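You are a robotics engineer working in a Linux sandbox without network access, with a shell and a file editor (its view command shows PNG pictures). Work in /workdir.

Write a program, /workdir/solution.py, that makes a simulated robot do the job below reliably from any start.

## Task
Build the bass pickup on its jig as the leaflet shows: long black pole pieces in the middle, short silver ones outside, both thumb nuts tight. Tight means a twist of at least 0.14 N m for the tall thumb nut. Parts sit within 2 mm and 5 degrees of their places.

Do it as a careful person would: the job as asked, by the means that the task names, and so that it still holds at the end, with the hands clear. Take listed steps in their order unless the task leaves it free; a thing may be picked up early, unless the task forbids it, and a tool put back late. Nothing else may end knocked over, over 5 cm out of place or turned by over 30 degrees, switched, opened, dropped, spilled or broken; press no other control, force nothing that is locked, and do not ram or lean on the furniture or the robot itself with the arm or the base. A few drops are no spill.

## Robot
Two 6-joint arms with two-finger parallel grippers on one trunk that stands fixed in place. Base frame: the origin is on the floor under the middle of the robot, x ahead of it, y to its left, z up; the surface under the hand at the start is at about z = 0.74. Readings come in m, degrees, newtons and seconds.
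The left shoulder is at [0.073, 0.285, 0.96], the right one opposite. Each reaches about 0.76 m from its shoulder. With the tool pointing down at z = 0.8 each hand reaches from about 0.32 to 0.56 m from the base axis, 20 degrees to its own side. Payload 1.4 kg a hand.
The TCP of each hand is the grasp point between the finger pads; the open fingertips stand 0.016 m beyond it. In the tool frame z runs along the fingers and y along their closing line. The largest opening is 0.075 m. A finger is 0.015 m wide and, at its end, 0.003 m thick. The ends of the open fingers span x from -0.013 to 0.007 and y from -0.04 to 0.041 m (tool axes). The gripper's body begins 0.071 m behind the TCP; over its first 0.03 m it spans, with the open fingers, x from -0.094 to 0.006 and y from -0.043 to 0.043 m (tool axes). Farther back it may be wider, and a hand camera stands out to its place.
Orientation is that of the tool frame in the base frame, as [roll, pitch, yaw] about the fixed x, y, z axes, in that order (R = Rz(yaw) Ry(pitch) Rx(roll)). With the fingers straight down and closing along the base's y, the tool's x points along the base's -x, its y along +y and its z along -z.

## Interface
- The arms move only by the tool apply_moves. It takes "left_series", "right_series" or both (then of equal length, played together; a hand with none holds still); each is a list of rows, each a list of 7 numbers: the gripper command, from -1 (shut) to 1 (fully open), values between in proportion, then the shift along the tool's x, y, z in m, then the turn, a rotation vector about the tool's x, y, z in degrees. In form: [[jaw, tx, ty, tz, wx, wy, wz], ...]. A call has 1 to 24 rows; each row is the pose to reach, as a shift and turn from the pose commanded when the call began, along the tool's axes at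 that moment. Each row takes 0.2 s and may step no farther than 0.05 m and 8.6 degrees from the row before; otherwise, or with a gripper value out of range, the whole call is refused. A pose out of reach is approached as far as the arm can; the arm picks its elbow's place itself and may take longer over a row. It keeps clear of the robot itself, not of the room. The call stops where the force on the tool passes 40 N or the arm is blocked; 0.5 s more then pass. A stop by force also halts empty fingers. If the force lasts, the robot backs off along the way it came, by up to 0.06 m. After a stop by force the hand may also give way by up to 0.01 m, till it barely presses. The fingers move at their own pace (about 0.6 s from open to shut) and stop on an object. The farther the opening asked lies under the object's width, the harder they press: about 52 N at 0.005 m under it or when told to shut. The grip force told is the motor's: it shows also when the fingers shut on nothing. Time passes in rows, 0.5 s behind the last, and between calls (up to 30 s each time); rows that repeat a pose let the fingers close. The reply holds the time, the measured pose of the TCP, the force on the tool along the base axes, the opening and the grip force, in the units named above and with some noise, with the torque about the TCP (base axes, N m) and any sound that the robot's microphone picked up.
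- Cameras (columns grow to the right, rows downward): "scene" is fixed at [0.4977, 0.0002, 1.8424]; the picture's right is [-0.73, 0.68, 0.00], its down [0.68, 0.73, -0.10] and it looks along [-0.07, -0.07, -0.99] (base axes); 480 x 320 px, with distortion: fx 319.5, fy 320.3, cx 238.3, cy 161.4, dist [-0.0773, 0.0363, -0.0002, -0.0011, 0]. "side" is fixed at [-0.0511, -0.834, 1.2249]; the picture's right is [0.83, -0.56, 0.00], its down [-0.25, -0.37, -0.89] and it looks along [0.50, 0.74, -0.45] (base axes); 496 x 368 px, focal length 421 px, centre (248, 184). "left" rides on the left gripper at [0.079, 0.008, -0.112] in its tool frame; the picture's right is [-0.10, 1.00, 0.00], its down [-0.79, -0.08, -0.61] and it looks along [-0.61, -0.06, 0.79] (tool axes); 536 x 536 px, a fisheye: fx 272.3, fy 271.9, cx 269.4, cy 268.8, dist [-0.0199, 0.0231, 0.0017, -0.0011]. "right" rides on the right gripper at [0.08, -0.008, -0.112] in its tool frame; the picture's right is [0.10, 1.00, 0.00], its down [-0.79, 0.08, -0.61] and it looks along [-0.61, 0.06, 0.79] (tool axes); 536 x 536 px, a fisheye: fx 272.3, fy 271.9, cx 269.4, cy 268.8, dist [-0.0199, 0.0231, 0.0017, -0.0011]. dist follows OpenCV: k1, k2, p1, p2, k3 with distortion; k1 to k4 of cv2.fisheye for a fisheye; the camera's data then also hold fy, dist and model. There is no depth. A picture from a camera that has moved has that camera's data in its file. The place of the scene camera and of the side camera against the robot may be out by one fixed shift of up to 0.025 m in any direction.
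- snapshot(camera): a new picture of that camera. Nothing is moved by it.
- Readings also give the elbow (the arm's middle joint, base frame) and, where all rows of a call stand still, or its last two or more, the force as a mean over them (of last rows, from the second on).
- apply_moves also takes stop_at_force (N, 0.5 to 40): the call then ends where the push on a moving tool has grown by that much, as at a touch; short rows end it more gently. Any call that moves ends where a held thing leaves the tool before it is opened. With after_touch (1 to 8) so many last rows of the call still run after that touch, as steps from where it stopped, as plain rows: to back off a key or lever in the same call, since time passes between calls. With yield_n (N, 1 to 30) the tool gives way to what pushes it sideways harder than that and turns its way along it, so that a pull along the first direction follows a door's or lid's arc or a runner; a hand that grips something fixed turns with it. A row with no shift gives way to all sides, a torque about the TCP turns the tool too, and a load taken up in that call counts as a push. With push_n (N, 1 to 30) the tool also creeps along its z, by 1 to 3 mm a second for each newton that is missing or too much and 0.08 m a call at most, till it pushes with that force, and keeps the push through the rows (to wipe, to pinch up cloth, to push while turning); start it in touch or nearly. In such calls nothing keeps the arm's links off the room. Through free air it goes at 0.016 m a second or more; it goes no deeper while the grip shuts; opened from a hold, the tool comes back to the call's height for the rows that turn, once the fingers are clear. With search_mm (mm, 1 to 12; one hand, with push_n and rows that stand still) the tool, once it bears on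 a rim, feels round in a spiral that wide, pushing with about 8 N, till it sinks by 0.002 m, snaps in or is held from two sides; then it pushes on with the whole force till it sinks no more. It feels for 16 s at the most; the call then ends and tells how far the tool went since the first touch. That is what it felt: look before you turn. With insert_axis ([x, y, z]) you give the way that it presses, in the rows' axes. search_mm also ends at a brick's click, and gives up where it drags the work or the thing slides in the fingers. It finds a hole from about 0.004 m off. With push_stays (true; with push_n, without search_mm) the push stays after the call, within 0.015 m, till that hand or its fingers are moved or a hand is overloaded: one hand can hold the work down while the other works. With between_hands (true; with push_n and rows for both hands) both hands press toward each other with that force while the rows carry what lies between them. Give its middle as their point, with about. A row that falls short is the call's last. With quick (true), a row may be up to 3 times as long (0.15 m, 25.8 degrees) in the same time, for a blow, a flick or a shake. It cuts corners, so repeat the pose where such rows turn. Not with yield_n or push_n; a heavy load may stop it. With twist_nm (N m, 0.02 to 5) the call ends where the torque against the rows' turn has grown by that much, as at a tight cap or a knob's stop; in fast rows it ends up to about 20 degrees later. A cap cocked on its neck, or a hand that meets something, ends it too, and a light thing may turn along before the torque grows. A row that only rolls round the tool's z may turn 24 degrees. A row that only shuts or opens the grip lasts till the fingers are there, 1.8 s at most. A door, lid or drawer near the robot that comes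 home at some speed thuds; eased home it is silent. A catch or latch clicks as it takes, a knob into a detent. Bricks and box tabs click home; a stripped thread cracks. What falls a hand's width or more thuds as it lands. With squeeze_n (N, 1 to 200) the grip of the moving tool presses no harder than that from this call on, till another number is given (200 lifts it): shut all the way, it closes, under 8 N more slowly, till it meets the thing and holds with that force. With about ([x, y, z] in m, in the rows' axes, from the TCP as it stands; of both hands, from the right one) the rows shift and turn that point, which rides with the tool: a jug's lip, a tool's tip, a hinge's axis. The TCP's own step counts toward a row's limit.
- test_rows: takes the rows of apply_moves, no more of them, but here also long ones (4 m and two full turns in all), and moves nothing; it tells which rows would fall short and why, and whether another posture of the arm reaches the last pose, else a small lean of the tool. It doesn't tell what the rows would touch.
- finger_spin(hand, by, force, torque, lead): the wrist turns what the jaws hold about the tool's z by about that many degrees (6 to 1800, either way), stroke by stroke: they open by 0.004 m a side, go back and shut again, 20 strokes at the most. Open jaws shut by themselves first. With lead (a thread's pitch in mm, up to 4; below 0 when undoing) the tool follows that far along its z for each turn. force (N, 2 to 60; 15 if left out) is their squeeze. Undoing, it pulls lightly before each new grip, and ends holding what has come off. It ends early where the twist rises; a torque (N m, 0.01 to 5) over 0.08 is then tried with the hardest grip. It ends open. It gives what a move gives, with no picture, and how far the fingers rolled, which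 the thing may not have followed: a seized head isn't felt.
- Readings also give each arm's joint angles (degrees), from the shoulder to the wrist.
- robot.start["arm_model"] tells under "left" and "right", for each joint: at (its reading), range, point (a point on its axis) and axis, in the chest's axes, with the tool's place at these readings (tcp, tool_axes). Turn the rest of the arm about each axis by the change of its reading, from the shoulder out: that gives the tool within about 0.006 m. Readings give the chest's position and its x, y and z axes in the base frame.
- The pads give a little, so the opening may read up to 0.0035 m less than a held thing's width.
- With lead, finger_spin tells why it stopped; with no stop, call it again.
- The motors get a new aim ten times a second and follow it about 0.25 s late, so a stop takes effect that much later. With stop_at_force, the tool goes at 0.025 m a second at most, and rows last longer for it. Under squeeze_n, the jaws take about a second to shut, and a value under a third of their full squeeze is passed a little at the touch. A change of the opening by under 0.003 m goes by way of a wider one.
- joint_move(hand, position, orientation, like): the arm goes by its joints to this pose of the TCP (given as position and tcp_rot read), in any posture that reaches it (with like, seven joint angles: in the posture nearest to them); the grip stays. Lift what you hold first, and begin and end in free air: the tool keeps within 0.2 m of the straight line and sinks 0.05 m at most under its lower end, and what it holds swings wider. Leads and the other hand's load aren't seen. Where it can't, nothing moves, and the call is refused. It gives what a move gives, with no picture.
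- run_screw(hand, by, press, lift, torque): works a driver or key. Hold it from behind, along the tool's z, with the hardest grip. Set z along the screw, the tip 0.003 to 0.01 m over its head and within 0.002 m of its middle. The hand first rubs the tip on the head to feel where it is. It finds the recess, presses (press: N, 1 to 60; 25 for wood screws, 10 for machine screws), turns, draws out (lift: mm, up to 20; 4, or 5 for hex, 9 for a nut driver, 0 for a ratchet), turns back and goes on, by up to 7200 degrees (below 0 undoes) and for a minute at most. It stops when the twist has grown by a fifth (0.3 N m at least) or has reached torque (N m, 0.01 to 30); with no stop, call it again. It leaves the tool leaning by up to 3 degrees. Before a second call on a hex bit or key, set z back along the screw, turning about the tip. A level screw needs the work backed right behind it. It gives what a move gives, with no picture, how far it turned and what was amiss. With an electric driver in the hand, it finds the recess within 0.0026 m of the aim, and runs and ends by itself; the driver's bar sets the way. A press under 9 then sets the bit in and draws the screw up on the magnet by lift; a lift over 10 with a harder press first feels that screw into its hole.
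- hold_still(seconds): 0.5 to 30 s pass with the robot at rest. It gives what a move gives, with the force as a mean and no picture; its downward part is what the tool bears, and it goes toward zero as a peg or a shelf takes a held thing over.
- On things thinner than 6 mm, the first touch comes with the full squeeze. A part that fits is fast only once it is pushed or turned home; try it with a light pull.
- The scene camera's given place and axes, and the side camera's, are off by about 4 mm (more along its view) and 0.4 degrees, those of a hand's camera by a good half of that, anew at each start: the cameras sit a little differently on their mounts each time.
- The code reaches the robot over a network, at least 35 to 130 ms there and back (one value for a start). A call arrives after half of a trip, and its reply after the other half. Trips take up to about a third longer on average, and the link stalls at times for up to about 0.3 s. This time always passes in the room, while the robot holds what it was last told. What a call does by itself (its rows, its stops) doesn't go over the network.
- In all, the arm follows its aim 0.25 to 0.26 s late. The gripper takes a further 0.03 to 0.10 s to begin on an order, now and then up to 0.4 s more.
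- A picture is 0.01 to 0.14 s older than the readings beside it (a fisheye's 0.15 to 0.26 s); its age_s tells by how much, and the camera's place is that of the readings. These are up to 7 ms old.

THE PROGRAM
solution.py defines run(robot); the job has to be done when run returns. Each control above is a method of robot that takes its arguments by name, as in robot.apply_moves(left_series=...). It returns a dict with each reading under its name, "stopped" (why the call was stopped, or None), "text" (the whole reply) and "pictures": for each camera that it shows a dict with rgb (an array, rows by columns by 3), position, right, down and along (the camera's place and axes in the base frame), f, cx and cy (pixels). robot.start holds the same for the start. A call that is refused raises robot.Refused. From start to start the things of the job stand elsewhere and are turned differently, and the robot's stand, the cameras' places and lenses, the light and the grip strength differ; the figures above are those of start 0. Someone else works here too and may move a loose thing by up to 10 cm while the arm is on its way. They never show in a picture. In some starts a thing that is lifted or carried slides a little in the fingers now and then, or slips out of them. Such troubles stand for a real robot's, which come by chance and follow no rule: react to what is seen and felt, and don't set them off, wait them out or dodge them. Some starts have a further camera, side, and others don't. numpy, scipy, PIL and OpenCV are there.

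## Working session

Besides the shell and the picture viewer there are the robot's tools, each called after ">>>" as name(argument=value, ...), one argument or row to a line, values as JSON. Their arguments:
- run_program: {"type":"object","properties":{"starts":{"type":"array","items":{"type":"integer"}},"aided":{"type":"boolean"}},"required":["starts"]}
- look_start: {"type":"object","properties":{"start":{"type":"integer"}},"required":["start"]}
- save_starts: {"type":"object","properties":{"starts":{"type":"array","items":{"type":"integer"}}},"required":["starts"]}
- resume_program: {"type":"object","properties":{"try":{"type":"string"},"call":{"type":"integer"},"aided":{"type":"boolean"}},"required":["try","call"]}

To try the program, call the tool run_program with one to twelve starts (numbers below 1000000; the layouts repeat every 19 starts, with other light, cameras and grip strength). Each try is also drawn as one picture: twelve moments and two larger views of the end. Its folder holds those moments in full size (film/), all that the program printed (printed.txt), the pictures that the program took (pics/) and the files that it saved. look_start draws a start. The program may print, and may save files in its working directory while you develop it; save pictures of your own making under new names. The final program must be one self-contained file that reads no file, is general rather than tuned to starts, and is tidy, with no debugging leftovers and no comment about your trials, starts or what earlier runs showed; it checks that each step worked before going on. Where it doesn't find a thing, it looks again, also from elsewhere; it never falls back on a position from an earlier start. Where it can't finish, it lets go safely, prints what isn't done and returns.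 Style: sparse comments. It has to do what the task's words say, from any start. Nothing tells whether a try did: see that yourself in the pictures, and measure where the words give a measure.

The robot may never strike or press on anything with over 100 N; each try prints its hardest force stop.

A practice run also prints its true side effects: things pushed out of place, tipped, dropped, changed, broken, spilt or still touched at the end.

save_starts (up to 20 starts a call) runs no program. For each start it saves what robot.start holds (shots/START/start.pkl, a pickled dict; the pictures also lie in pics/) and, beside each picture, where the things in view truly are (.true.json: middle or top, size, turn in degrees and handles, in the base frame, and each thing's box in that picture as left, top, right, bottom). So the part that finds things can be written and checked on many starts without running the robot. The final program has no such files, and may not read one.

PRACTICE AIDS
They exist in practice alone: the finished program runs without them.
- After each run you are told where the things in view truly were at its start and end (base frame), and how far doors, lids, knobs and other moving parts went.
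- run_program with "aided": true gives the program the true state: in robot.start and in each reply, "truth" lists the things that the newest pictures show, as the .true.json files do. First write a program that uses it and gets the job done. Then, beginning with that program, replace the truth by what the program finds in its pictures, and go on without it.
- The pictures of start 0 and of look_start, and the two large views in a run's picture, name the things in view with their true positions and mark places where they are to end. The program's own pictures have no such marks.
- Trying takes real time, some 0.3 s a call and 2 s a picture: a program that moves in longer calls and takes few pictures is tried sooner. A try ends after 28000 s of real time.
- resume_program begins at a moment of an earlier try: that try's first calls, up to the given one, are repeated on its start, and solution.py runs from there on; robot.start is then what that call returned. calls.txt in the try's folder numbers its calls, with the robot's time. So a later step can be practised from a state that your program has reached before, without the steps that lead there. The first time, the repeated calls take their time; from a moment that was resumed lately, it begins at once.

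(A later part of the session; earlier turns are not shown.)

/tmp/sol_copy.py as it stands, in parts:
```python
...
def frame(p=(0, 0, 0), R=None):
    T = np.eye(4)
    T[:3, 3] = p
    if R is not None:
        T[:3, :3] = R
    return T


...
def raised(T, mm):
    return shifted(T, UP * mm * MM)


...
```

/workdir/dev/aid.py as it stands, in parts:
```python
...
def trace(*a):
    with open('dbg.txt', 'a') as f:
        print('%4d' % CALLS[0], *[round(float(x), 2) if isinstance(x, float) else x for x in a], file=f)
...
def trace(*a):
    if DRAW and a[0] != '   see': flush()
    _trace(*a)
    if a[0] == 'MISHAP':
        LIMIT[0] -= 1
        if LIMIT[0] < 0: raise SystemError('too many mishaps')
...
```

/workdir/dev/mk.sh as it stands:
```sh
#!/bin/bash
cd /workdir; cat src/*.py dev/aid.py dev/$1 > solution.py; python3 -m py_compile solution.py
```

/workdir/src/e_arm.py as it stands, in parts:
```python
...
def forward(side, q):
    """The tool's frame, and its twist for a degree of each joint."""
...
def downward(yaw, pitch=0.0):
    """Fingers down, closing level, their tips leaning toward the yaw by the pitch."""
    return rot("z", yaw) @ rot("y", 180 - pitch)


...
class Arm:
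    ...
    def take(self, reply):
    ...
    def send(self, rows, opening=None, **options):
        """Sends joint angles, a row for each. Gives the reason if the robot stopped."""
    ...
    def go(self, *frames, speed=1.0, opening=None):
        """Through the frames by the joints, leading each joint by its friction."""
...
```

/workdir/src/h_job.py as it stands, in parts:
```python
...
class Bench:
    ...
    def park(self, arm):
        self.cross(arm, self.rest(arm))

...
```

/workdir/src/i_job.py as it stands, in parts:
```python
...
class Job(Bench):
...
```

View /workdir/v/a.png

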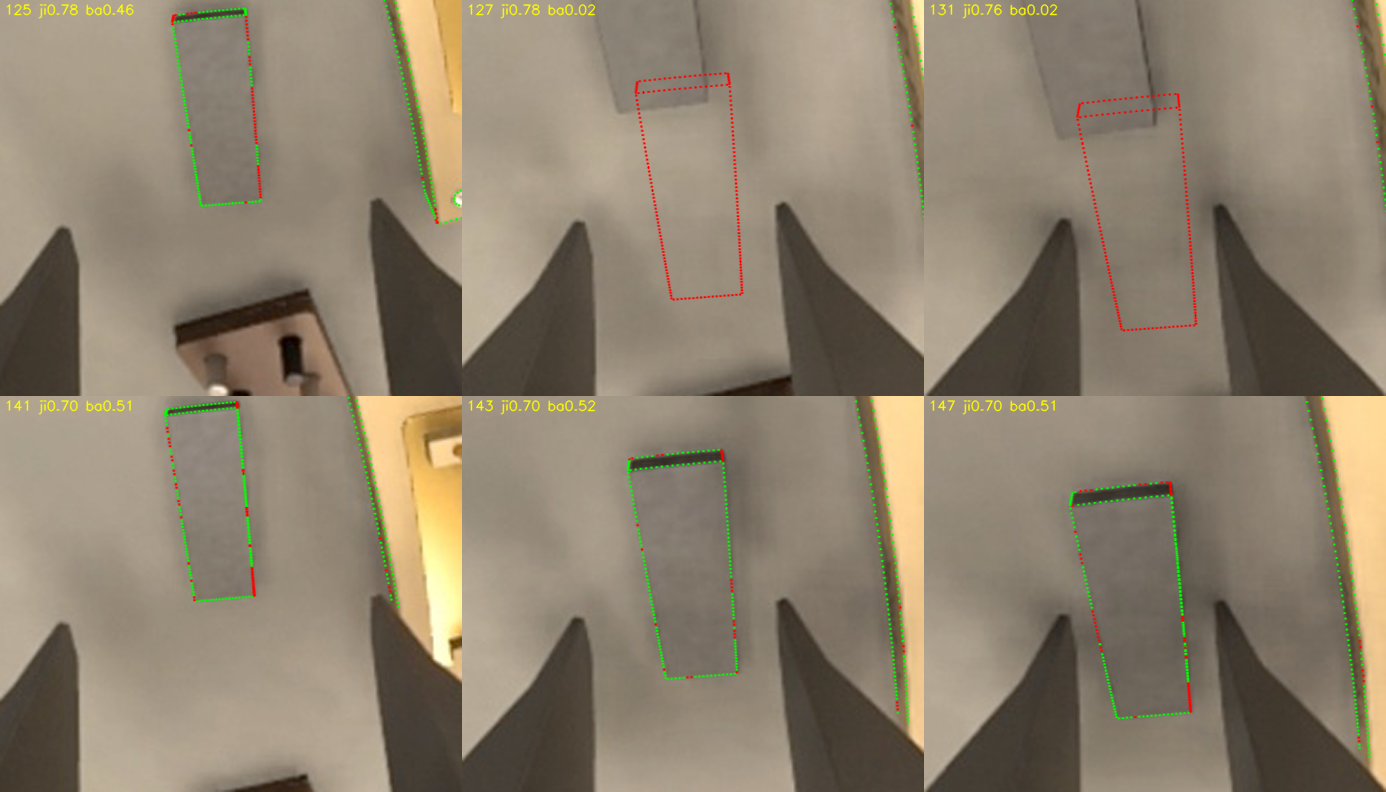

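```bash
cd /workdir/dev; ls ../runs/015_start6/ov | tr '\n' ' ' | tail -c 400; python3 ov.py 015_start6 161 164 168 172 174 176 -z 2.2
```

```text
pkl 0092.pkl 0094.pkl 0097.pkl 0100.pkl 0102.pkl 0104.pkl 0106.pkl 0109.pkl 0111.pkl 0113.pkl 0115.pkl 0117.pkl 0119.pkl 0122.pkl 0125.pkl 0127.pkl 0129.pkl 0131.pkl 0141.pkl 0143.pkl 0145.pkl 0147.pkl 0150.pkl 0152.pkl 0154.pkl 0156.pkl 0158.pkl 0160.pkl 0162.pkl 0165.pkl 0167.pkl 0169.pkl 0172.pkl 0174.pkl 0176.pkl 0274.pkl 0277.pkl 0279.pkl 0281.pkl 0283.pkl 0301.pkl 0303.pkl 0305.pkl 0309.pkl 
```

View /workdir/v/a.png

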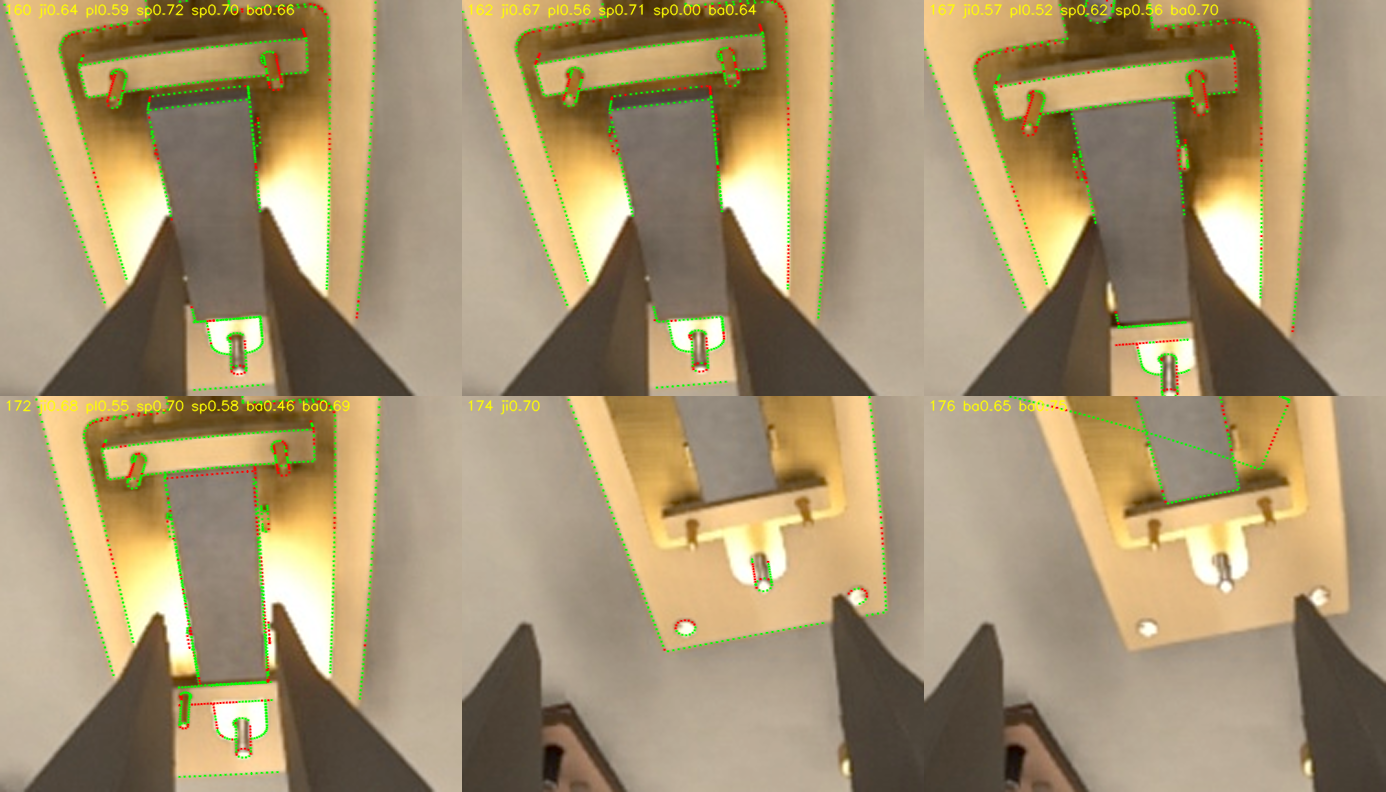

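```bash
cd /workdir/runs/; for s in 13 17 2; do echo == $s; grep "DONE\|MISHAP\|way\|width\|sits\|sunk\|found\| ! " 015_start$s/dbg.txt | grep -v "^  34   found\|^  3[0-9]   found" | cut -c1-170 | head -60; done
```

```text
== 13
  31 way plate(408,235,0.2,85,0.0) <left w34@39 p10 y0 o48 c0.0> <left w34@39 p10 y0 o40 c0.0> False
  42 width 33.7 [ 1.36 -0.36  1.23 -0.1  -0.31  0.17]
  62 sunk [ 0.89  0.52 10.45  0.67  0.3   0.01] -2.55
  64 sunk [ 1.02 -0.48  1.82  0.03  0.29  0.02] -3.18
  67 sits plate [0.59 0.59] [0.79 0.66 0.6  0.54 0.84 0.03]
  67 DONE 0 plate
  68 way spacer(516,244,14.1,90,0.4) <left w8@0 p10 y180 o22 c0.0> <left w8@0 p10 y180 o13 c0.5> False
  82 width 6.8 [-0.7   0.22  0.84  0.38  0.    0.16]
  95 sunk [-0.7   0.24 11.76 -1.36  0.54  0.34] -3.84
  97 sunk [ 1.07  0.12  0.87 -0.49 -0.32  0.08] -4.13
 100 sits spacer [0.75 0.81] [ 0.29  0.49  1.02 -0.9  -0.11 -0.22]
 100 DONE 1 spacer
 101 way spacer(515,309,14.2,90,0.1) <left w8@0 p20 y180 o22 c0.1> <left w8@0 p20 y180 o13 c0.6> False
 110 width 6.7 [-3.1  -1.05  1.16  0.6  -0.12  0.2 ]
 125 sunk [ 0.4   0.16 12.52 -0.99  0.74 -0.16] -3.08
 127 sunk [ 2.37  0.48  5.16 -0.81 -0.2  -0.62] 0.16
 129 sunk [ 2.73  0.32  5.06 -0.62 -0.24 -0.11] 0.06
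 130   ! apply_moves None ['the left tool went since the first touch: [-0.0001, 0.0001, 0.0]']
 132 sunk [ 3.19  0.07  4.92 -0.69 -0.83  0.2 ] -0.08
 133   ! apply_moves None ['the left tool went since the first touch: [0.0001, 0.0, 0.0]']
 158 sunk [-1.06 -0.1   1.78 -1.56  0.02  0.54] -13.82
 160 sunk [-1.01 -0.05  1.79 -0.26  0.14  0.22] -3.21
 163 sits spacer [0.59 0.63] [ 0.03  0.14 -0.06  0.54 -0.66 -1.43]
 163 DONE 2 spacer
 164 way bar(616,-18,-0.3,171,0.2) <right w21@22 p35 y0 o35 c1.0> <right w21@22 p35 y180 o35 c0.6> (array([ 0.41, -0.02]), np.float64(90.0))
 179 width 19.8 [0.94 0.41 0.47 0.64 0.17 0.04]
 189 way bar(410,-28,-0.1,-90,0.1) <left w21@0 p15 y0 o35 c0.0> <left w21@0 p15 y180 o26 c0.4> False
 204 width 0.4 [-7.94  5.03  7.86 -0.62 -0.64  1.76]
 206 MISHAP the fingers missed the bar
 211   found bar(387,-39,0.1,100,0.1) 0.6 -0.23260789 -0.018505044
 211 way bar(387,-39,0.1,100,0.1) <left w21@0 p15 y180 o35 c0.0> <left w21@0 p15 y180 o26 c0.4> False
 225 width 20.1 [-10.36   4.91   1.71  -0.79  -2.33   0.58]
 253 sunk [ -5.57 -10.81  12.46   0.59   3.82   0.11] 9.76
 254   ! apply_moves stopped in row 2 (left hand): it sank and bears again, or is held from two sides; the commanded pose is now the measured one ['the left tool went sin
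 255 sunk [-1.55 -4.35  2.34 -3.33  2.3   0.94] -0.36
 272 sunk [-0.85  0.    2.54  0.1   0.69  0.09] -0.16
 273   ! apply_moves None ['the left tool went since the first touch: [-0.0004, 0.0002, 0.0]']
 274 sunk [-1.11 -0.08  2.94  1.47  0.53 -0.45] 0.24
 299 sunk [-1.66 -4.07  2.47 -0.73  1.05  0.  ] -0.23
 300   ! apply_moves None ['the left tool went since the first touch: [-0.0005, 0.0007, 0.0001]']
 301 sunk [-2.38 -4.47  3.06 -0.6   1.04 -0.35] 0.36
 302 MISHAP the bar does not go into its seat
 316 way bar(394,108,-0.2,-81,0.1) <left w21@0 p15 y0 o35 c0.0> <left w21@0 p15 y180 o26 c0.4> False
 330 width 19.7 [-4.73  3.27  1.82 -1.03 -1.41  1.61]
 357 sunk [-2.2  -5.08  3.   -1.49  0.98  0.31] 0.3
 358   ! apply_moves None ['the left tool went since the first touch: [-0.0002, 0.0, 0.0002]']
 359 sunk [-2.14 -5.72  3.2  -2.62  0.77  0.05] 0.5
 384 sunk [-2.08 -5.64  2.93 -1.99  1.22 -0.08] 0.23
 385   ! apply_moves None ['the left tool went since the first touch: [-0.0006, 0.0001, 0.0]']
 386 sunk [-2.29 -6.41  3.29 -2.09  1.03 -0.12] 0.59
 411 sunk [-1.98 -7.34  3.1  -1.66  1.01  0.25] 0.4
 412   ! apply_moves None ['the left tool went since the first touch: [-0.0002, 0.0, 0.0002]']
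 413 sunk [-2.08 -8.08  3.3  -3.35  1.15  0.06] 0.6
 414 MISHAP the bar does not go into its seat
 428 way bar(398,113,-0.2,-83,0.1) <left w21@0 p15 y0 o35 c0.0> <left w21@0 p15 y180 o26 c0.4> False
 442 width 19.9 [-11.86   3.78   2.99  -0.46  -1.87   0.98]
 470 sunk [-11.62  -2.71   3.61  -1.28   1.54   0.46] 0.91
 471   ! apply_moves None ['the left tool went since the first touch: [-0.0006, 0.0012, 0.0011]']
 472 sunk [-13.45  -3.66   3.7   -4.19   3.79   2.13] 1.0
 497 sunk [ 3.57 -0.54 -1.3   1.87  0.94 -0.29] -4.0
== 17
  31 way plate(598,46,3.5,87,8.0) <left w2@39 p30 y0 o16 c0.2> <left w2@39 p30 y180 o16 c0.4> (array([0.56, 0.28]), np.float64(0.0))
  41 width 1.8 [ 0.22  0.34 -0.31 -0.23  0.34 -0.12]
  52 way plate(559,274,-0.1,-180,0.1) <left w34@39 p15 y0 o48 c0.0> <left w34@39 p15 y0 o40 c0.0> False
  61 width 33.6 [ 0.25 -1.58 -0.2   0.19 -0.02  0.03]
  73 sunk [0.63 0.14 8.61 0.88 0.36 0.26] -4.39
  75 sunk [ 0.57 -0.21  0.91  0.27  0.19  0.25] -4.09
  78 sits plate [0.64 0.64] [0.52 0.26 0.61 0.25 0.07 0.26]
  78 DONE 0 plate
  79 way spacer(437,93,14.0,90,0.2) <left w8@0 p15 y180 o22 c0.0> <left w8@0 p15 y180 o13 c0.5> False
  88 width 6.6 [-1.33 -0.52 -0.32  0.39  0.    0.46]
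 102 sunk [-0.54  0.49 14.93 -0.88  0.62  0.07] -0.67
 104 sunk [ 0.9   0.3   3.2  -0.56  0.23  0.05] -1.8
 107 sits spacer [0.76 0.79] [ 0.49  0.42  0.72 -0.56 -0.46 -0.39]
 107 DONE 1 spacer
 108 way spacer(437,158,14.4,90,0.1) <left w8@0 p30 y180 o22 c0.4> <left w8@0 p30 y180 o13 c1.0> False
 118 width 6.8 [-0.81 -0.71  0.21  0.09 -0.4   0.3 ]
 133 sunk [ 0.03  0.27 11.89 -0.66  0.54  0.03] -3.71
 135 sunk [ 0.62 -0.03  1.65 -0.43  0.19  0.04] -3.35
 138 sits spacer [0.74 0.74] [-0.43  0.31  0.38 -0.19 -0.23 -0.4 ]
 138 DONE 2 spacer
 139 way bar(560,-111,-0.2,56,0.1) <right w21@0 p20 y0 o35 c0.1> <right w21@0 p20 y0 o26 c0.5> False
 142 MISHAP the bar is not where it was
 151   found bar(560,-111,-0.0,56,0.1) 0.48 -0.40351468 -0.032538846
 151 way bar(560,-111,-0.0,56,0.1) <right w21@0 p20 y0 o35 c0.1> <right w21@0 p20 y0 o26 c0.5> False
 165 width 19.8 [ 1.51 -0.03  0.27 -0.12  0.29  0.16]
 192 sunk [-1.58  0.83  1.   -0.48 -1.38 -0.03] -1.7
 194 sunk [-0.92  0.04  1.15  0.14 -0.11 -0.09] -0.65
 197 sits bar [0.45 0.7 ] [ 0.99  1.56 -3.41 -0.91  0.84  0.02]
 201 sits bar [0.52 0.66] [-1.53  1.55 -0.35  2.16 -0.69 -0.1 ]
 201 MISHAP the bar is not in its seat
 201 MISHAP no bar can be taken
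 223   found bar(279,72,12.1,8,5.2) 0.47 -0.603065 -0.010865971
 223 way bar(279,72,12.1,8,5.2) <right w21@0 p5 y0 o35 c0.0> <right w21@0 p5 y0 o26 c0.4> False
 239 width 20.0 [-0.84  0.26 -0.23  0.82  0.37 -0.25]
 267 sunk [ 2.02 -2.99 12.21 -0.94  0.41  0.26] 9.51
 268   ! apply_moves None ['the right tool went since the first touch: [-0.0015, -0.0002, 0.0]']
 269 sunk [ 1.66 -1.58 12.53 -0.82  0.99 -0.83] 9.83
 295 sunk [-0.28  1.29 11.92  0.69  2.23  0.51] 9.22
 296   ! apply_moves None ['the right tool went since the first touch: [0.0, -0.0006, 0.0008]']
 297 sunk [-0.96  2.5  13.76  4.08  3.12  1.03] 11.06
 323 sunk [-3.17  3.7  13.06 -0.39  1.19  0.22] 10.36
 324   ! apply_moves None ['the right tool went since the first touch: [-0.0005, -0.0002, 0.0013]']
 325 sunk [-3.88  4.93 15.56  1.95  3.03  0.17] 12.86
 326 MISHAP the bar does not go into its seat
 340 way bar(341,-59,6.6,91,2.1) <right w21@0 p10 y0 o35 c0.0> <right w21@0 p10 y0 o26 c0.4> False
 354 width 20.0 [-6.24 -4.2  -4.64  1.84 -1.59 -0.3 ]
 382 sunk [-0.8  12.48 13.47  3.68  1.64 -0.22] 10.77
 383   ! apply_moves None ['the right tool went since the first touch: [0.0006, -0.0001, 0.0021]']
 384 sunk [-1.15 13.14 15.68  9.16  4.12  0.16] 12.98
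 410 sunk [-1.95 11.73 12.66  1.22  1.35 -0.32] 9.96
 411   ! apply_moves None ['the right tool went since the first touch: [-0.0005, 0.0, 0.001]']
 412 sunk [-2.54 12.59 14.22  2.8   2.5  -0.58] 11.52
 438 sunk [-2.77 12.14 12.37  0.16  1.35 -0.05] 9.67
 439   ! apply_moves None ['the right tool went since the first touch: [0.0, 0.0001, 0.0026]']
 440 sunk [-3.42 13.03 15.15  4.66  4.36 -0.46] 12.45
 441 MISHAP the bar does not go into its seat
 455 way bar(352,-57,5.0,90,0.9) <right w21@0 p10 y0 o35 c0.0> <right w21@0 p10 y0 o26 c0.4> False
 469 width 19.9 [-6.37 -1.92 -4.75  0.94 -1.13 -0.38]
 497 sunk [ 1.4   2.89 12.    0.25  0.67  0.24] 9.3
 498   ! apply_moves None ['the right tool went since the first touch: [-0.0004, 0.0, 0.0008]']
== 2
  31 way plate(356,253,10.0,82,16.8) <left w34@39 p20 y0 o48 c0.5> <left w34@39 p20 y0 o40 c0.1> False
  41 width 34.0 [ 0.44 -0.22  0.02  0.15  0.18 -0.25]
  44   ! apply_moves stopped in row 9 (left hand): the held thing left the tool; the commanded pose is now the measured one ['stopped in row 9 (left hand): the held thing
  44 MISHAP stopped in row 9 (left hand): the held thing left the tool
  48   found plate(422,250,7.1,97,10.4) 0.63 -0.55995554 0.8764324
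  48 way plate(422,250,7.1,97,10.4) <left w34@39 p20 y0 o48 c0.2> <left w34@39 p20 y0 o40 c0.1> False
  62 width 34.0 [ 0.04 -0.64  3.61  0.9   0.14 -0.57]
  90 sunk [ 2.51  2.78 17.53 -1.72  1.2  -0.56] 4.53
  91   ! apply_moves stopped in row 2 (left hand): it sank and bears again, or is held from two sides; the commanded pose is now the measured one ['the left tool went sin
  92 sunk [ 1.14  0.05  4.16 -2.14  1.5   0.26] -8.84
  94 sunk [ 0.56 -0.52  3.24  0.05  0.06  0.17] -1.76
  97 sits plate [0.55 0.61] [ 0.85  0.69  1.58 -0.05 -0.22  0.1 ]
  97 DONE 0 plate
  98 way spacer(493,191,14.4,81,0.2) <left w8@0 p15 y180 o22 c0.0> <left w8@0 p15 y180 o13 c0.6> False
 112 width 6.8 [-0.35  3.13 -1.44 -0.82  0.03  0.17]
 128 sunk [-1.05  0.4  13.28 -0.6   0.18 -0.13] -2.32
 130 sunk [ 0.3   0.11  2.81 -0.85 12.55 -0.49] -2.19
 132 sunk [ 0.33 -0.14  6.7   0.28 -0.61 -0.11] 1.7
 133   ! apply_moves None ['the left tool went since the first touch: [0.0001, 0.0, -0.0004]']
 135 sunk [ 0.63 -0.53  6.01 -0.23 -0.38  0.3 ] 1.01
 136   ! apply_moves None ['the left tool went since the first touch: [0.0002, 0.0, -0.0006]']
 161 sunk [ 2.74  0.15 11.66  2.2  -0.81  2.92] -3.94
 163 sunk [ 4.33 -0.42 11.41  1.07 -3.01  2.12] 6.41
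 165 sunk [ 4.17 -2.19 11.17  0.71 -3.2   1.89] 6.17
 166   ! apply_moves None ['the left tool went since the first touch: [-0.0024, 0.0016, -0.0002]']
 168 sunk [ 5.45 -4.17 10.28 -0.81 -2.67  1.29] 5.28
 169   ! apply_moves None ['the left tool went since the first touch: [-0.0007, 0.0027, 0.0004]']
 194 sunk [-3.39 30.15  9.66  6.65  2.96  3.27] -5.94
 196 sunk [ 2.23 30.71 10.6   6.04 -1.5   4.21] 5.6
 198 sunk [ 2.72 29.73 10.63  6.23 -1.72  4.21] 5.63
 199   ! apply_moves None ['the left tool went since the first touch: [-0.0009, -0.0004, 0.0003]']
 201 sunk [ 4.62 16.59  9.86  2.45 -1.    3.3 ] 4.86
 202   ! apply_moves None ['the left tool went since the first touch: [-0.0015, -0.0007, -0.0019]']
 203 MISHAP the spacer does not go into its seat
 217 way spacer(482,127,14.2,81,0.2) <left w8@0 p15 y180 o22 c0.0> <left w8@0 p15 y180 o13 c0.6> False
 231 width 0.0 [-4.54 15.61 -9.01 -7.05 -2.04  0.17]
 233 MISHAP the fingers missed the spacer
 234 way spacer(393,112,0.0,-81,0.1) <left w8@0 p15 y0 o22 c0.0> <left w8@0 p15 y180 o13 c0.6> False
 235   ! apply_moves None ['left hand out of reach, approached as far as the arm can: row 1 (row 1: joint 4 at its end (1 is at the shoulder); short by 0.009 m and 2.0 de
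 237   ! apply_moves None ['left hand out of reach, approached as far as the arm can: row 1 (row 1: joint 4 at its end (1 is at the shoulder); short by 0.006 m and 4.0 de
 239   ! apply_moves None ['left hand out of reach, approached as far as the arm can: row 2 (row 2: joint 4 at its end (1 is at the shoulder); short by 0.006 m and 3.0 de
 249 width 0.0 [-21.75  21.98  50.94 -27.02  -6.87 -10.63]
 251   ! apply_moves None ['left hand out of reach, approached as far as the arm can: row 4 (row 4: joint 4 at its end (1 is at the shoulder); short by 0.007 m and 3.0 de
 251 MISHAP the fingers missed the spacer
 252   ! apply_moves None ['left hand out of reach, approached as far as the arm can: row 1 (row 1: joint 4 at its end (1 is at the shoulder); short by 0.004 m and 1.0 de
 256   found coil(338,266,0.9,78,0.7) 0.69 -0.9609604 0.25302875
 256   found spacer(391,118,0.1,99,0.0) 0.69 0.19903508 0.3679602
 256 way spacer(391,118,0.1,99,0.0) <left w8@0 p15 y180 o22 c0.0> <left w8@0 p15 y180 o13 c0.6> False
 270 width 0.0 [-6.3   4.78 -0.19 -2.07 -2.04  0.42]
 272 MISHAP the fingers missed the spacer
 277   found spacer(395,116,-0.0,93,0.0) 0.51 0.21093078 0.32517728
 277 way spacer(395,116,-0.0,93,0.0) <left w8@0 p15 y180 o22 c0.0> <left w8@0 p15 y180 o13 c0.6> False
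 291 width 0.0 [-7.2   3.24  5.53 -0.65 -2.43 -0.4 ]
 293 MISHAP the fingers missed the spacer
    self.pick(thing, way.take)
    checkpoint(job, i); job.fill(seat); trace('DONE', i, seat.kind)
    trace("MISHAP", mishap)
```

```bash
cd /workdir/dev; cat pl.py; cat fake.py; cat base.py | head -40
```

```text
import pickle,os,sys,numpy as np
os.makedirs('/tmp/fake_start0',exist_ok=True);os.chdir('/tmp/fake_start0')
G={'__name__':'sol'};exec(open('/workdir/solution.py').read(),G);globals().update({k:v for k,v in G.items() if not k.startswith('__')})
class R:
    def __init__(s,n): s.start=pickle.load(open(f'/workdir/shots/{n%19}/start.pkl','rb'))
def load(s):
    job=Job(R(s))
    for kind,T in pickle.load(open('/workdir/dev/lay/%d.pkl'%(s%19),'rb')): job.world.add(kind,known(T),spread(.1,.1,.1,.1))
    job.jig=job.world.all('jig')[0];return job
# offline smoke test with a perfect robot that sees nothing
import pickle,os,sys,numpy as np
s=int(sys.argv[1]);os.makedirs(f'/tmp/fake_start{s}',exist_ok=True);os.chdir(f'/tmp/fake_start{s}');os.system('rm -rf dbg.txt ck ov')
G={'__name__':'sol'};exec(open('/workdir/solution.py').read(),G);globals().update({k:v for k,v in G.items() if not k.startswith('__')})
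class R:
    class Refused(Exception):pass
    def __init__(s,n):
        s.start=pickle.load(open(f'/workdir/shots/{n%19}/start.pkl','rb'));s.T={h:read_pose(s.start,h) for h in SIDE};s.w={h:.075 for h in SIDE};s.t=0;s.winds=0;s.pics=0;s.calls=0
    def apply_moves(s,**k):
        stopped=None;s.calls+=1
        for h in SIDE:
            rows=k.get(h+'_series')
            if not rows:continue
            assert len(rows)<=24;prev=np.eye(4)
            for r in rows:
                T=twist(np.r_[r[1:4],np.array(r[4:])*DEG]);d=untwist(inv(prev)@T);prev=T
                assert k.get('quick') or norm(d[:3])<=.05 and norm(d[3:])<=8.6*DEG,(d,rows)
            s.T[h]=s.T[h]@T;w=.0375*(1+rows[-1][0]);s.w[h]=max(w,s.hold[h]);s.t+=.2*len(rows)+.6
            if 'twist_nm' in k:
                s.winds+=1
                if s.winds>18: stopped='twist'
        r={'stopped':stopped,'text':'time_s: 1','time_s':s.t}
        for h in SIDE:
            r[h+'_position']=s.T[h][:3,3];r[h+'_tcp_rot']=Rotation.from_matrix(s.T[h][:3,:3]).as_euler('xyz',degrees=True);r[h+'_gripper_width']=s.w[h]
            r[h+'_joint angles']=np.insert(inverse(SIDE[h],s.T[h]),2,0);r[h+'_force']=[0,0,0];r[h+'_moment']=[0,0,0]
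        return r
    def finger_spin(s,**k): return s.apply_moves()
    def snapshot(s,camera):
        p=dict(s.start['pictures'][camera]);s.pics+=1
        if camera in SIDE:p['rgb']=p['rgb']*0+100
        return {'pictures':{camera:p},'truth':[]}
def survey(job):
    for kind,T in pickle.load(open('/workdir/dev/lay/%d.pkl'%(s%19),'rb')): job.world.add(kind,known(T),spread(.1,.1,.1,.1))
    job.jig=job.world.all('jig')[0]
    for arm in job.arms[::-1]: job.park(arm)
    for arm in job.arms:
        for yaw, distance in ((25, 0.36), (60, 0.33), (0, 0.33)): job.view_from(arm, (0.47, -0.05 * arm.side), yaw * arm.side, 0, distance)
        for spot, yaw, pitch, distance in TOUR:
            job.view_from(arm, np.array(spot) * [1, -arm.side] if spot else job.jig.centre, -yaw * arm.side, pitch, distance)
Job.survey=survey;World.observe=lambda *a,**k:0.7
_pick=Job.pick
def pick(job,thing,grip): r.hold[grip.arm.name]=grip.hold.style.width*MM;r.winds=0;_pick(job,thing,grip)
Job.pick=pick
r=R(s);r.hold={h:0 for h in SIDE};G['run'](r);print(s,'time',round(r.t),'calls',r.calls,'pics',r.pics)
import numpy as np, cv2, json, pickle, glob
from scipy.spatial.transform import Rotation as Rot
np.set_printoptions(precision=4,suppress=True,linewidth=160)
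def loadpic(f):
    c=json.load(open(f.replace('.png','.json'))); c['rgb']=cv2.imread(f)[...,::-1].copy(); return c
def camT(c):
    R=np.array([c['right'],c['down'],c['along']],float).T
    u,_,vt=np.linalg.svd(R); T=np.eye(4);T[:3,:3]=u@vt;T[:3,3]=c['position'];return T
def projc(c,P):
    x,y,z=P[...,0],P[...,1],P[...,2]
    fx=c['f'];fy=c.get('fy',fx);d=c.get('dist',[0]*5)
    if c.get('model')=='fisheye':
        r=np.hypot(x,y)+1e-12; th=np.arctan2(r,z); t2=th*th
        k=th*(1+t2*(d[0]+t2*(d[1]+t2*(d[2]+t2*d[3]))))/r
        u,v=x*k,y*k
    else:
        a,b=x/z,y/z;r2=a*a+b*b;k=1+r2*(d[0]+r2*(d[1]+r2*d[4]))
        u=a*k+2*d[2]*a*b+d[3]*(r2+2*a*a);v=b*k+d[2]*(r2+2*b*b)+2*d[3]*a*b
    return np.stack([fx*u+c['cx'],fy*v+c['cy']],-1)
def proj(c,P,T=None):
    T=camT(c) if T is None else T
    return projc(c,(np.asarray(P,float)-T[:3,3])@T[:3,:3])
def ortho(c,z,x0,x1,y0,y1,res,T=None):
    xs=np.arange(x1,x0,-res);ys=np.arange(y1,y0,-res)
    X,Y=np.meshgrid(xs,ys,indexing='ij');uv=proj(c,np.stack([X,Y,X*0+z],-1),T).astype(np.float32)
    return cv2.remap(c['rgb'],uv[...,0],uv[...,1],cv2.INTER_CUBIC)
def save(f,im): cv2.imwrite(f,np.ascontiguousarray(im[...,::-1]))
def grid(ims,cols):
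    h=max(i.shape[0] for i in ims); w=max(i.shape[1] for i in ims)
    rows=(len(ims)+cols-1)//cols
    M=np.zeros((rows*h,cols*w,3),np.uint8)
    for k,i in enumerate(ims): M[k//cols*h:k//cols*h+i.shape[0],k%cols*w:k%cols*w+i.shape[1]]=i
    return M
```

```bash
cd /workdir/dev; cat x5.py; head -c 5000 ../runs/019_start3/dbg.txt; grep -l joint_move *.py
```

```text
@guarded
def run(robot):
    job = Job(robot); QUIET[0] = True
    arm = job.arms[0]; log = []
    job.park(job.arms[1])
    for r, pitch in ((0.36, 0), (0.44, 0), (0.44, 30), (0.5, 10), (0.5, 25), (0.5, 45), (0.56, 35)):
        T = frame((0.06 + r * np.cos(.4), 0.3 - r * np.sin(.4), 0.83), downward(-23, pitch)); arm.go(raised(T, 40), T)
        for j, step, n in ((5, 1.0, 1), (3, .25, 1), (1, 1.7, 1), (1, 1.7, 4)):
            b = arm.q.copy(); arm.send([b] * 2); Q = [arm.q.copy()]
            for s in [step, -step] * 3:
                c = b + np.eye(6)[j] * s; arm.send(np.linspace(arm.sent, c, n + 1)[1:].tolist() + [c]); Q.append(arm.q.copy())
            trace(r, pitch, 'J3 %.0f' % b[2], j, n, np.sqrt((np.diff(Q, axis=0) ** 2).mean(0)), (np.array(Q) - b)[1:, 2], (np.array(Q) - b)[1:, 3])
   9 0.36 0 J3 93 5 1 [0.02 0.02 0.03 0.05 0.02 1.18] [0.   0.07 0.06 0.05 0.05 0.08] [-0.08 -0.18 -0.14 -0.13 -0.1  -0.14]
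  16 0.36 0 J3 93 3 1 [0.04 0.03 0.01 0.02 0.01 0.02] [-0.   -0.   -0.01  0.   -0.01  0.01] [0.   0.03 0.01 0.03 0.04 0.02]
  23 0.36 0 J3 93 1 1 [0.1  1.17 0.09 0.08 0.05 0.02] [0.1  0.01 0.11 0.08 0.17 0.08] [-0.08 -0.02 -0.14 -0.12 -0.09  0.02]
  30 0.36 0 J3 93 1 4 [0.07 1.77 0.12 0.04 0.01 0.06] [0.09 0.   0.21 0.08 0.13 0.04] [-0.03 -0.   -0.01 -0.01 -0.02 -0.01]
  38 0.44 0 J3 58 5 1 [0.05 0.02 0.02 0.05 0.01 1.2 ] [ 0.03  0.02  0.01  0.03  0.04 -0.  ] [-0.08 -0.12 -0.08 -0.16 -0.09 -0.14]
  45 0.44 0 J3 58 3 1 [0.06 0.05 0.25 0.16 0.07 0.02] [0.41 0.27 0.72 0.72 0.75 0.7 ] [-0.06 -0.31 -0.25 -0.46 -0.32 -0.48]
  52 0.44 0 J3 59 1 1 [0.09 0.86 0.15 0.29 0.06 0.01] [ 0.13 -0.11  0.03 -0.05  0.05  0.23] [ 0.03  0.36 -0.08  0.27  0.04 -0.1 ]
  59 0.44 0 J3 59 1 4 [0.07 1.51 0.27 0.17 0.04 0.03] [ 0.28  0.6   0.58  0.43  0.1  -0.29] [ 0.02 -0.2  -0.2  -0.23  0.04  0.13]
  67 0.44 30 J3 108 5 1 [0.09 0.04 0.06 0.08 0.05 1.31] [ 0.02  0.01  0.02 -0.01  0.02  0.15] [-0.05 -0.1  -0.07 -0.18 -0.16 -0.29]
  74 0.44 30 J3 108 3 1 [0.05 0.03 0.02 0.02 0.01 0.02] [0.06 0.04 0.05 0.02 0.05 0.03] [-0.09 -0.09 -0.09 -0.06 -0.09 -0.1 ]
  81 0.44 30 J3 108 1 1 [0.09 1.73 0.08 0.13 0.05 0.02] [ 0.05 -0.04  0.04  0.01  0.12  0.04] [ 0.    0.05 -0.07 -0.01 -0.27 -0.16]
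  88 0.44 30 J3 108 1 4 [0.05 1.72 0.11 0.18 0.07 0.01] [ 0.09 -0.05  0.06 -0.04  0.08  0.  ] [-0.13  0.07 -0.13  0.07 -0.14 -0.02]
  96 0.5 10 J3 47 5 1 [0.07 0.03 0.08 0.13 0.03 1.23] [0.26 0.19 0.19 0.28 0.36 0.48] [-0.16 -0.12 -0.14 -0.14 -0.13 -0.43]
 103 0.5 10 J3 48 3 1 [0.04 0.07 0.37 0.26 0.01 0.02] [ 0.28 -0.4   0.09  0.13  0.4   0.45] [-0.19  0.02 -0.31 -0.36  0.08 -0.12]
 110 0.5 10 J3 48 1 1 [0.06 1.28 0.54 0.29 0.01 0.03] [ 0.25  0.33  0.47  0.21 -1.04 -0.97] [-0.26 -0.1  -0.26 -0.11  0.52  0.42]
 117 0.5 10 J3 47 1 4 [0.06 1.09 0.39 0.39 0.04 0.01] [0.1  0.62 0.99 0.64 0.91 0.36] [-0.19  0.03 -0.49 -0.14 -0.67 -0.24]
 125 0.5 25 J3 81 5 1 [0.04 0.01 0.1  0.16 0.03 1.17] [0.03 0.26 0.26 0.27 0.28 0.27] [-0.09 -0.35 -0.29 -0.08 -0.05 -0.26]
 132 0.5 25 J3 81 3 1 [0.04 0.02 0.1  0.04 0.04 0.02] [0.06 0.04 0.06 0.26 0.27 0.14] [-0.03 -0.03 -0.05 -0.11 -0.13 -0.05]
 139 0.5 25 J3 81 1 1 [0.05 1.28 0.17 0.18 0.04 0.03] [ 0.21  0.12  0.34  0.21  0.02 -0.07] [-0.18 -0.05 -0.37 -0.18 -0.27 -0.34]
 146 0.5 25 J3 81 1 4 [0.06 1.61 0.08 0.13 0.03 0.02] [0.28 0.29 0.4  0.41 0.51 0.47] [-0.45 -0.23 -0.35 -0.36 -0.43 -0.38]
 154 0.5 45 J3 109 5 1 [0.05 0.02 0.03 0.13 0.07 1.28] [-0.02  0.02 -0.02 -0.01 -0.02  0.01] [-0.01 -0.11 -0.11 -0.19  0.1   0.  ]
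 161 0.5 45 J3 109 3 1 [0.04 0.01 0.04 0.06 0.02 0.02] [0.08 0.08 0.11 0.1  0.1  0.11] [-0.14 -0.13 -0.2  -0.21 -0.2  -0.21]
 168 0.5 45 J3 109 1 1 [0.06 1.34 0.07 0.31 0.04 0.01] [0.1  0.05 0.12 0.03 0.07 0.07] [-0.2  -0.06 -0.28  0.32  0.01  0.14]
 175 0.5 45 J3 109 1 4 [0.04 1.73 0.08 0.16 0.06 0.03] [0.07 0.03 0.15 0.21 0.31 0.25] [-0.23 -0.13 -0.35 -0.32 -0.46 -0.32]
 183 0.56 35 J3 74 5 1 [0.04 0.03 0.09 0.1  0.06 1.25] [0.01 0.19 0.29 0.27 0.26 0.29] [-0.17 -0.39 -0.44 -0.38 -0.38 -0.38]
 190 0.56 35 J3 74 3 1 [0.04 0.03 0.13 0.07 0.05 0.03] [0.33 0.28 0.37 0.39 0.4  0.41] [-0.15 -0.3  -0.3  -0.29 -0.3  -0.29]
 197 0.56 35 J3 75 1 1 [0.06 0.75 0.26 0.41 0.04 0.05] [0.35 0.24 0.79 0.72 0.79 0.69] [-0.23 -0.14 -0.88 -0.27 -0.51 -0.61]
 204 0.56 35 J3 75 1 4 [0.05 1.36 0.16 0.26 0.03 0.04] [0.69 0.38 0.5  0.39 0.29 0.17] [-0.59 -0.12 -0.28 -0.28 -0.08  0.08]
 204 cpu 3.53 real 244.27
```

```bash
cd /workdir/dev; cat > x5.py <<'EOF'
@guarded
def run(robot):
    job = Job(robot); QUIET[0] = True
    arm = job.arms[0]
    job.park(job.arms[1])
    def jm(c):
        T = forward(arm.side, c)[0]; t = arm.reply['time_s']
        try:
            r = robot.joint_move(hand=arm.name, position=[float(v) for v in T[:3, 3]], orientation=[float(v) for v in Rotation.from_matrix(T[:3, :3]).as_euler('xyz', degrees=True)])
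            arm.take(r); arm.sent = c.copy(); LAST['dt'] = r['time_s'] - t
        except robot.Refused as e: trace('refused', e)
    def am(n, **k):
        def f(c):
            t = arm.reply['time_s']; arm.send(np.linspace(arm.sent, c, n + 1)[1:].tolist() + [c], **k); LAST['dt'] = arm.reply['time_s'] - t
        return f
    for r, pitch in ((0.5, 10),):
        T = frame((0.06 + r * np.cos(.4), 0.3 - r * np.sin(.4), 0.83), downward(-23, pitch)); arm.go(raised(T, 40), T)
        for name, f, j, step in (('am1', am(1), 3, .25), ('am1', am(1), 3, .05), ('am1', am(1), 3, .01), ('am6', am(6), 3, .25), ('quick', am(1, quick=True), 3, .25), ('force', am(1, stop_at_force=39), 3, .25),
                                 ('am1', am(1), 0, .1), ('am1', am(1), 1, .25), ('am1', am(1), 2, .25), ('am12', am(12), 1, 1.7),
                                 ('jm', jm, 3, .25), ('jm', jm, 1, 1.7), ('jm', jm, 3, 1), ('jm', jm, 0, .2)):
            b = arm.q.copy(); arm.send([b] * 2); Q = [arm.q.copy()]
            for s in [step, -step] * 4:
                f(b + np.eye(6)[j] * s); Q.append(arm.q.copy())
            D = (np.array(Q) - b)[1:]
            trace(name, 'J3 %.0f' % b[2], j, step, 'dt %.1f' % LAST.get('dt', 0), np.sqrt((np.diff(Q, axis=0) ** 2).mean(0)), '\n      ', D[:, j], D[:, 2], D[:, 3])
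EOF
./mk.sh x5.py
```

```text
(no output)
```

>>> run_program(
  starts=[3],
  aided=true,
)

```text
start 3: the program ran to its end; ended at 153 s after 128 calls; force stops 0; side effects: none; picture: runs/020_start3/film.png
truly, at the start (base frame, m): pickup base plate middle [0.433, 0.447, 0.749], turned 55.0 degrees; ferrite bar middle [0.566, 0.537, 0.743], turned -127.0 degrees; maple spacer middle [0.537, 0.405, 0.757], turned -2.0 degrees; pickup coil middle [0.416, 0.12, 0.746], turned -8.0 degrees; maple spacer middle [0.535, 0.34, 0.757], turned -2.0 degrees; pickup coil middle [0.662, 0.195, 0.746], turned 62.0 degrees; short pole piece middle [0.425, -0.005, 0.757], turned -70.0 degrees; long pole piece middle [0.435, -0.033, 0.759], turned -70.0 degrees; long pole piece middle [0.456, -0.089, 0.759], turned -70.0 degrees; short pole piece middle [0.446, -0.061, 0.757], turned -70.0 degrees; short pole piece middle [0.467, -0.021, 0.757], turned -70.0 degrees; long pole piece middle [0.457, 0.007, 0.759], turned -70.0 degrees; long pole piece middle [0.477, -0.049, 0.759], turned -70.0 degrees; short pole piece middle [0.488, -0.078, 0.757], turned -70.0 degrees; pickup shell middle [0.641, 0.03, 0.751], turned 93.0 degrees; tall thumb nut middle [0.509, -0.225, 0.754], turned -174.0 degrees
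truly, at the end (base frame, m): pickup base plate middle [0.433, 0.447, 0.749], turned 55.0 degrees; ferrite bar middle [0.566, 0.537, 0.743], turned -127.0 degrees; maple spacer middle [0.537, 0.405, 0.757], turned -2.0 degrees; pickup coil middle [0.416, 0.12, 0.746], turned -8.0 degrees; maple spacer middle [0.535, 0.34, 0.757], turned -2.0 degrees; pickup coil middle [0.662, 0.195, 0.746], turned 62.0 degrees; long pole piece middle [0.435, -0.033, 0.759], turned -70.0 degrees; long pole piece middle [0.456, -0.089, 0.759], turned -70.0 degrees; short pole piece middle [0.446, -0.061, 0.757], turned -70.0 degrees; long pole piece middle [0.477, -0.049, 0.759], turned -70.0 degrees; short pole piece middle [0.488, -0.078, 0.757], turned -70.0 degrees; pickup shell middle [0.641, 0.03, 0.751], turned 93.0 degrees; tall thumb nut middle [0.509, -0.225, 0.754], turned -174.0 degrees; tall thumb nut middle [0.613, -0.168, 0.754], turned 105.0 degrees; pole piece rack middle [0.456, -0.041, 0.746], turned -70.0 degrees; pickup parts board middle [0.599, 0.37, 0.747], turned -92.0 degrees
```

```bash
cd /workdir/runs; cat 020_start3/dbg.txt | cut -c1-220 | head -60
```

```text
  11 am1 J3 47 3 0.25 dt 1.0 [0.02 0.04 0.47 0.33 0.01 0.01] 
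       [-0.1  -0.12 -0.12  0.11  0.13 -0.69 -0.41 -0.31] [ 0.67 -0.11  0.09 -0.01  0.13  0.73  0.81  0.69] [-0.1  -0.12 -0.12  0.11  0.13 -0.69 -0.41 -0.31]
  20 am1 J3 48 3 0.05 dt 1.0 [0.   0.01 0.02 0.01 0.   0.  ] 
       [-0.18 -0.18 -0.17 -0.17 -0.17 -0.17 -0.17 -0.14] [0.12 0.12 0.12 0.12 0.12 0.12 0.12 0.06] [-0.18 -0.18 -0.17 -0.17 -0.17 -0.17 -0.17 -0.14]
  29 am1 J3 48 3 0.01 dt 1.0 [0.   0.01 0.02 0.01 0.   0.  ] 
       [-0.03 -0.03 -0.04 -0.   -0.   -0.01 -0.01 -0.01] [ 0.06  0.06  0.05 -0.   -0.   -0.01 -0.01 -0.02] [-0.03 -0.03 -0.04 -0.   -0.   -0.01 -0.01 -0.01]
  38 am6 J3 48 3 0.25 dt 2.0 [0.06 0.04 0.4  0.2  0.01 0.02] 
       [-0.    0.42  0.06  0.1   0.17  0.22  0.22  0.28] [-0.   -0.75  0.05 -0.12 -0.22 -0.24 -0.37 -0.33] [-0.    0.42  0.06  0.1   0.17  0.22  0.22  0.28]
  47 quick J3 47 3 0.25 dt 1.0 [0.07 0.04 0.57 0.26 0.04 0.02] 
       [-0.08 -0.39 -0.21 -0.01  0.11 -0.09  0.2  -0.27] [ 0.42  0.22  0.91 -0.2   0.52  0.39  0.2  -0.06] [-0.08 -0.39 -0.21 -0.01  0.11 -0.09  0.2  -0.27]
  56 force J3 47 3 0.25 dt 1.0 [0.07 0.03 0.27 0.35 0.01 0.02] 
       [-0.03  0.15  0.09  0.14  0.35 -0.52 -0.28 -0.03] [ 0.05 -0.32 -0.12 -0.32 -0.07  0.36  0.56  0.28] [-0.03  0.15  0.09  0.14  0.35 -0.52 -0.28 -0.03]
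  65 am1 J3 48 0 0.1 dt 1.0 [0.1  0.01 0.02 0.01 0.   0.01] 
       [ 0.06 -0.05  0.04 -0.06  0.04 -0.06  0.05 -0.05] [-0.02 -0.02 -0.02 -0.03 -0.02 -0.08 -0.09 -0.09] [0.07 0.07 0.07 0.06 0.07 0.1  0.09 0.09]
  74 am1 J3 48 1 0.25 dt 1.0 [0.04 0.05 0.69 0.54 0.05 0.02] 
       [ 0.05 -0.03 -0.03 -0.04 -0.   -0.05  0.03 -0.03] [ 0.35  0.39  0.38 -0.52 -0.02 -0.72  0.46 -0.44] [-0.42 -0.08 -0.19  0.22 -0.01  0.43 -0.47  0.4 ]
  83 am1 J3 47 2 0.25 dt 1.0 [0.05 0.06 0.47 0.22 0.06 0.02] 
       [ 0.79  0.42  0.35  0.01  0.27 -0.37  0.11 -0.09] [ 0.79  0.42  0.35  0.01  0.27 -0.37  0.11 -0.09] [-0.42 -0.29 -0.25 -0.29 -0.13 -0.1   0.09 -0.23]
  92 am12 J3 47 1 1.7 dt 3.2 [0.03 1.03 0.69 0.42 0.01 0.03] 
       [ 0.85 -0.18  1.05 -0.07  0.72 -0.46  0.53 -0.45] [ 0.57 -0.09 -0.23 -0.79 -0.21 -0.    0.92 -0.31] [-0.2   0.02  0.12  0.75  0.18  0.04 -0.48  0.03]
 101 jm J3 47 3 0.25 dt 0.9 [0.03 0.03 0.4  0.4  0.01 0.02] 
       [ 0.06 -0.03  0.    0.4   0.   -0.02  0.6  -0.13] [ 0.31  0.08  0.03 -0.47  0.32  0.4  -0.2  -0.19] [ 0.06 -0.03  0.    0.4   0.   -0.02  0.6  -0.13]
 110 jm J3 47 1 1.7 dt 0.8 [0.05 0.37 0.49 0.64 0.03 0.04] 
       [ 0.55  0.28  0.33  0.17  0.45 -0.03  0.37 -0.12] [ 0.11 -0.69  0.2  -0.2   0.17 -0.01 -0.17  0.23] [-0.26  0.92 -0.15  0.42 -0.11  0.02 -0.23 -0.14]
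 119 jm J3 47 3 1 dt 0.8 [0.03 0.04 0.32 1.8  0.01 0.05] 
       [ 0.3  -1.03  0.97 -0.88  0.67 -0.92  1.38 -1.17] [ 0.35  0.18  0.28  0.1   0.17  0.18 -0.31  0.36] [ 0.3  -1.03  0.97 -0.88  0.67 -0.92  1.38 -1.17]
 128 jm J3 47 0 0.2 dt 0.8 [0.18 0.03 0.01 0.02 0.01 0.06] 
       [ 0.09 -0.12  0.09 -0.1   0.09 -0.08  0.09 -0.08] [0.03 0.02 0.04 0.02 0.04 0.02 0.03 0.01] [0.15 0.16 0.14 0.13 0.13 0.15 0.12 0.11]
 128 cpu 2.49 real 143.55
```

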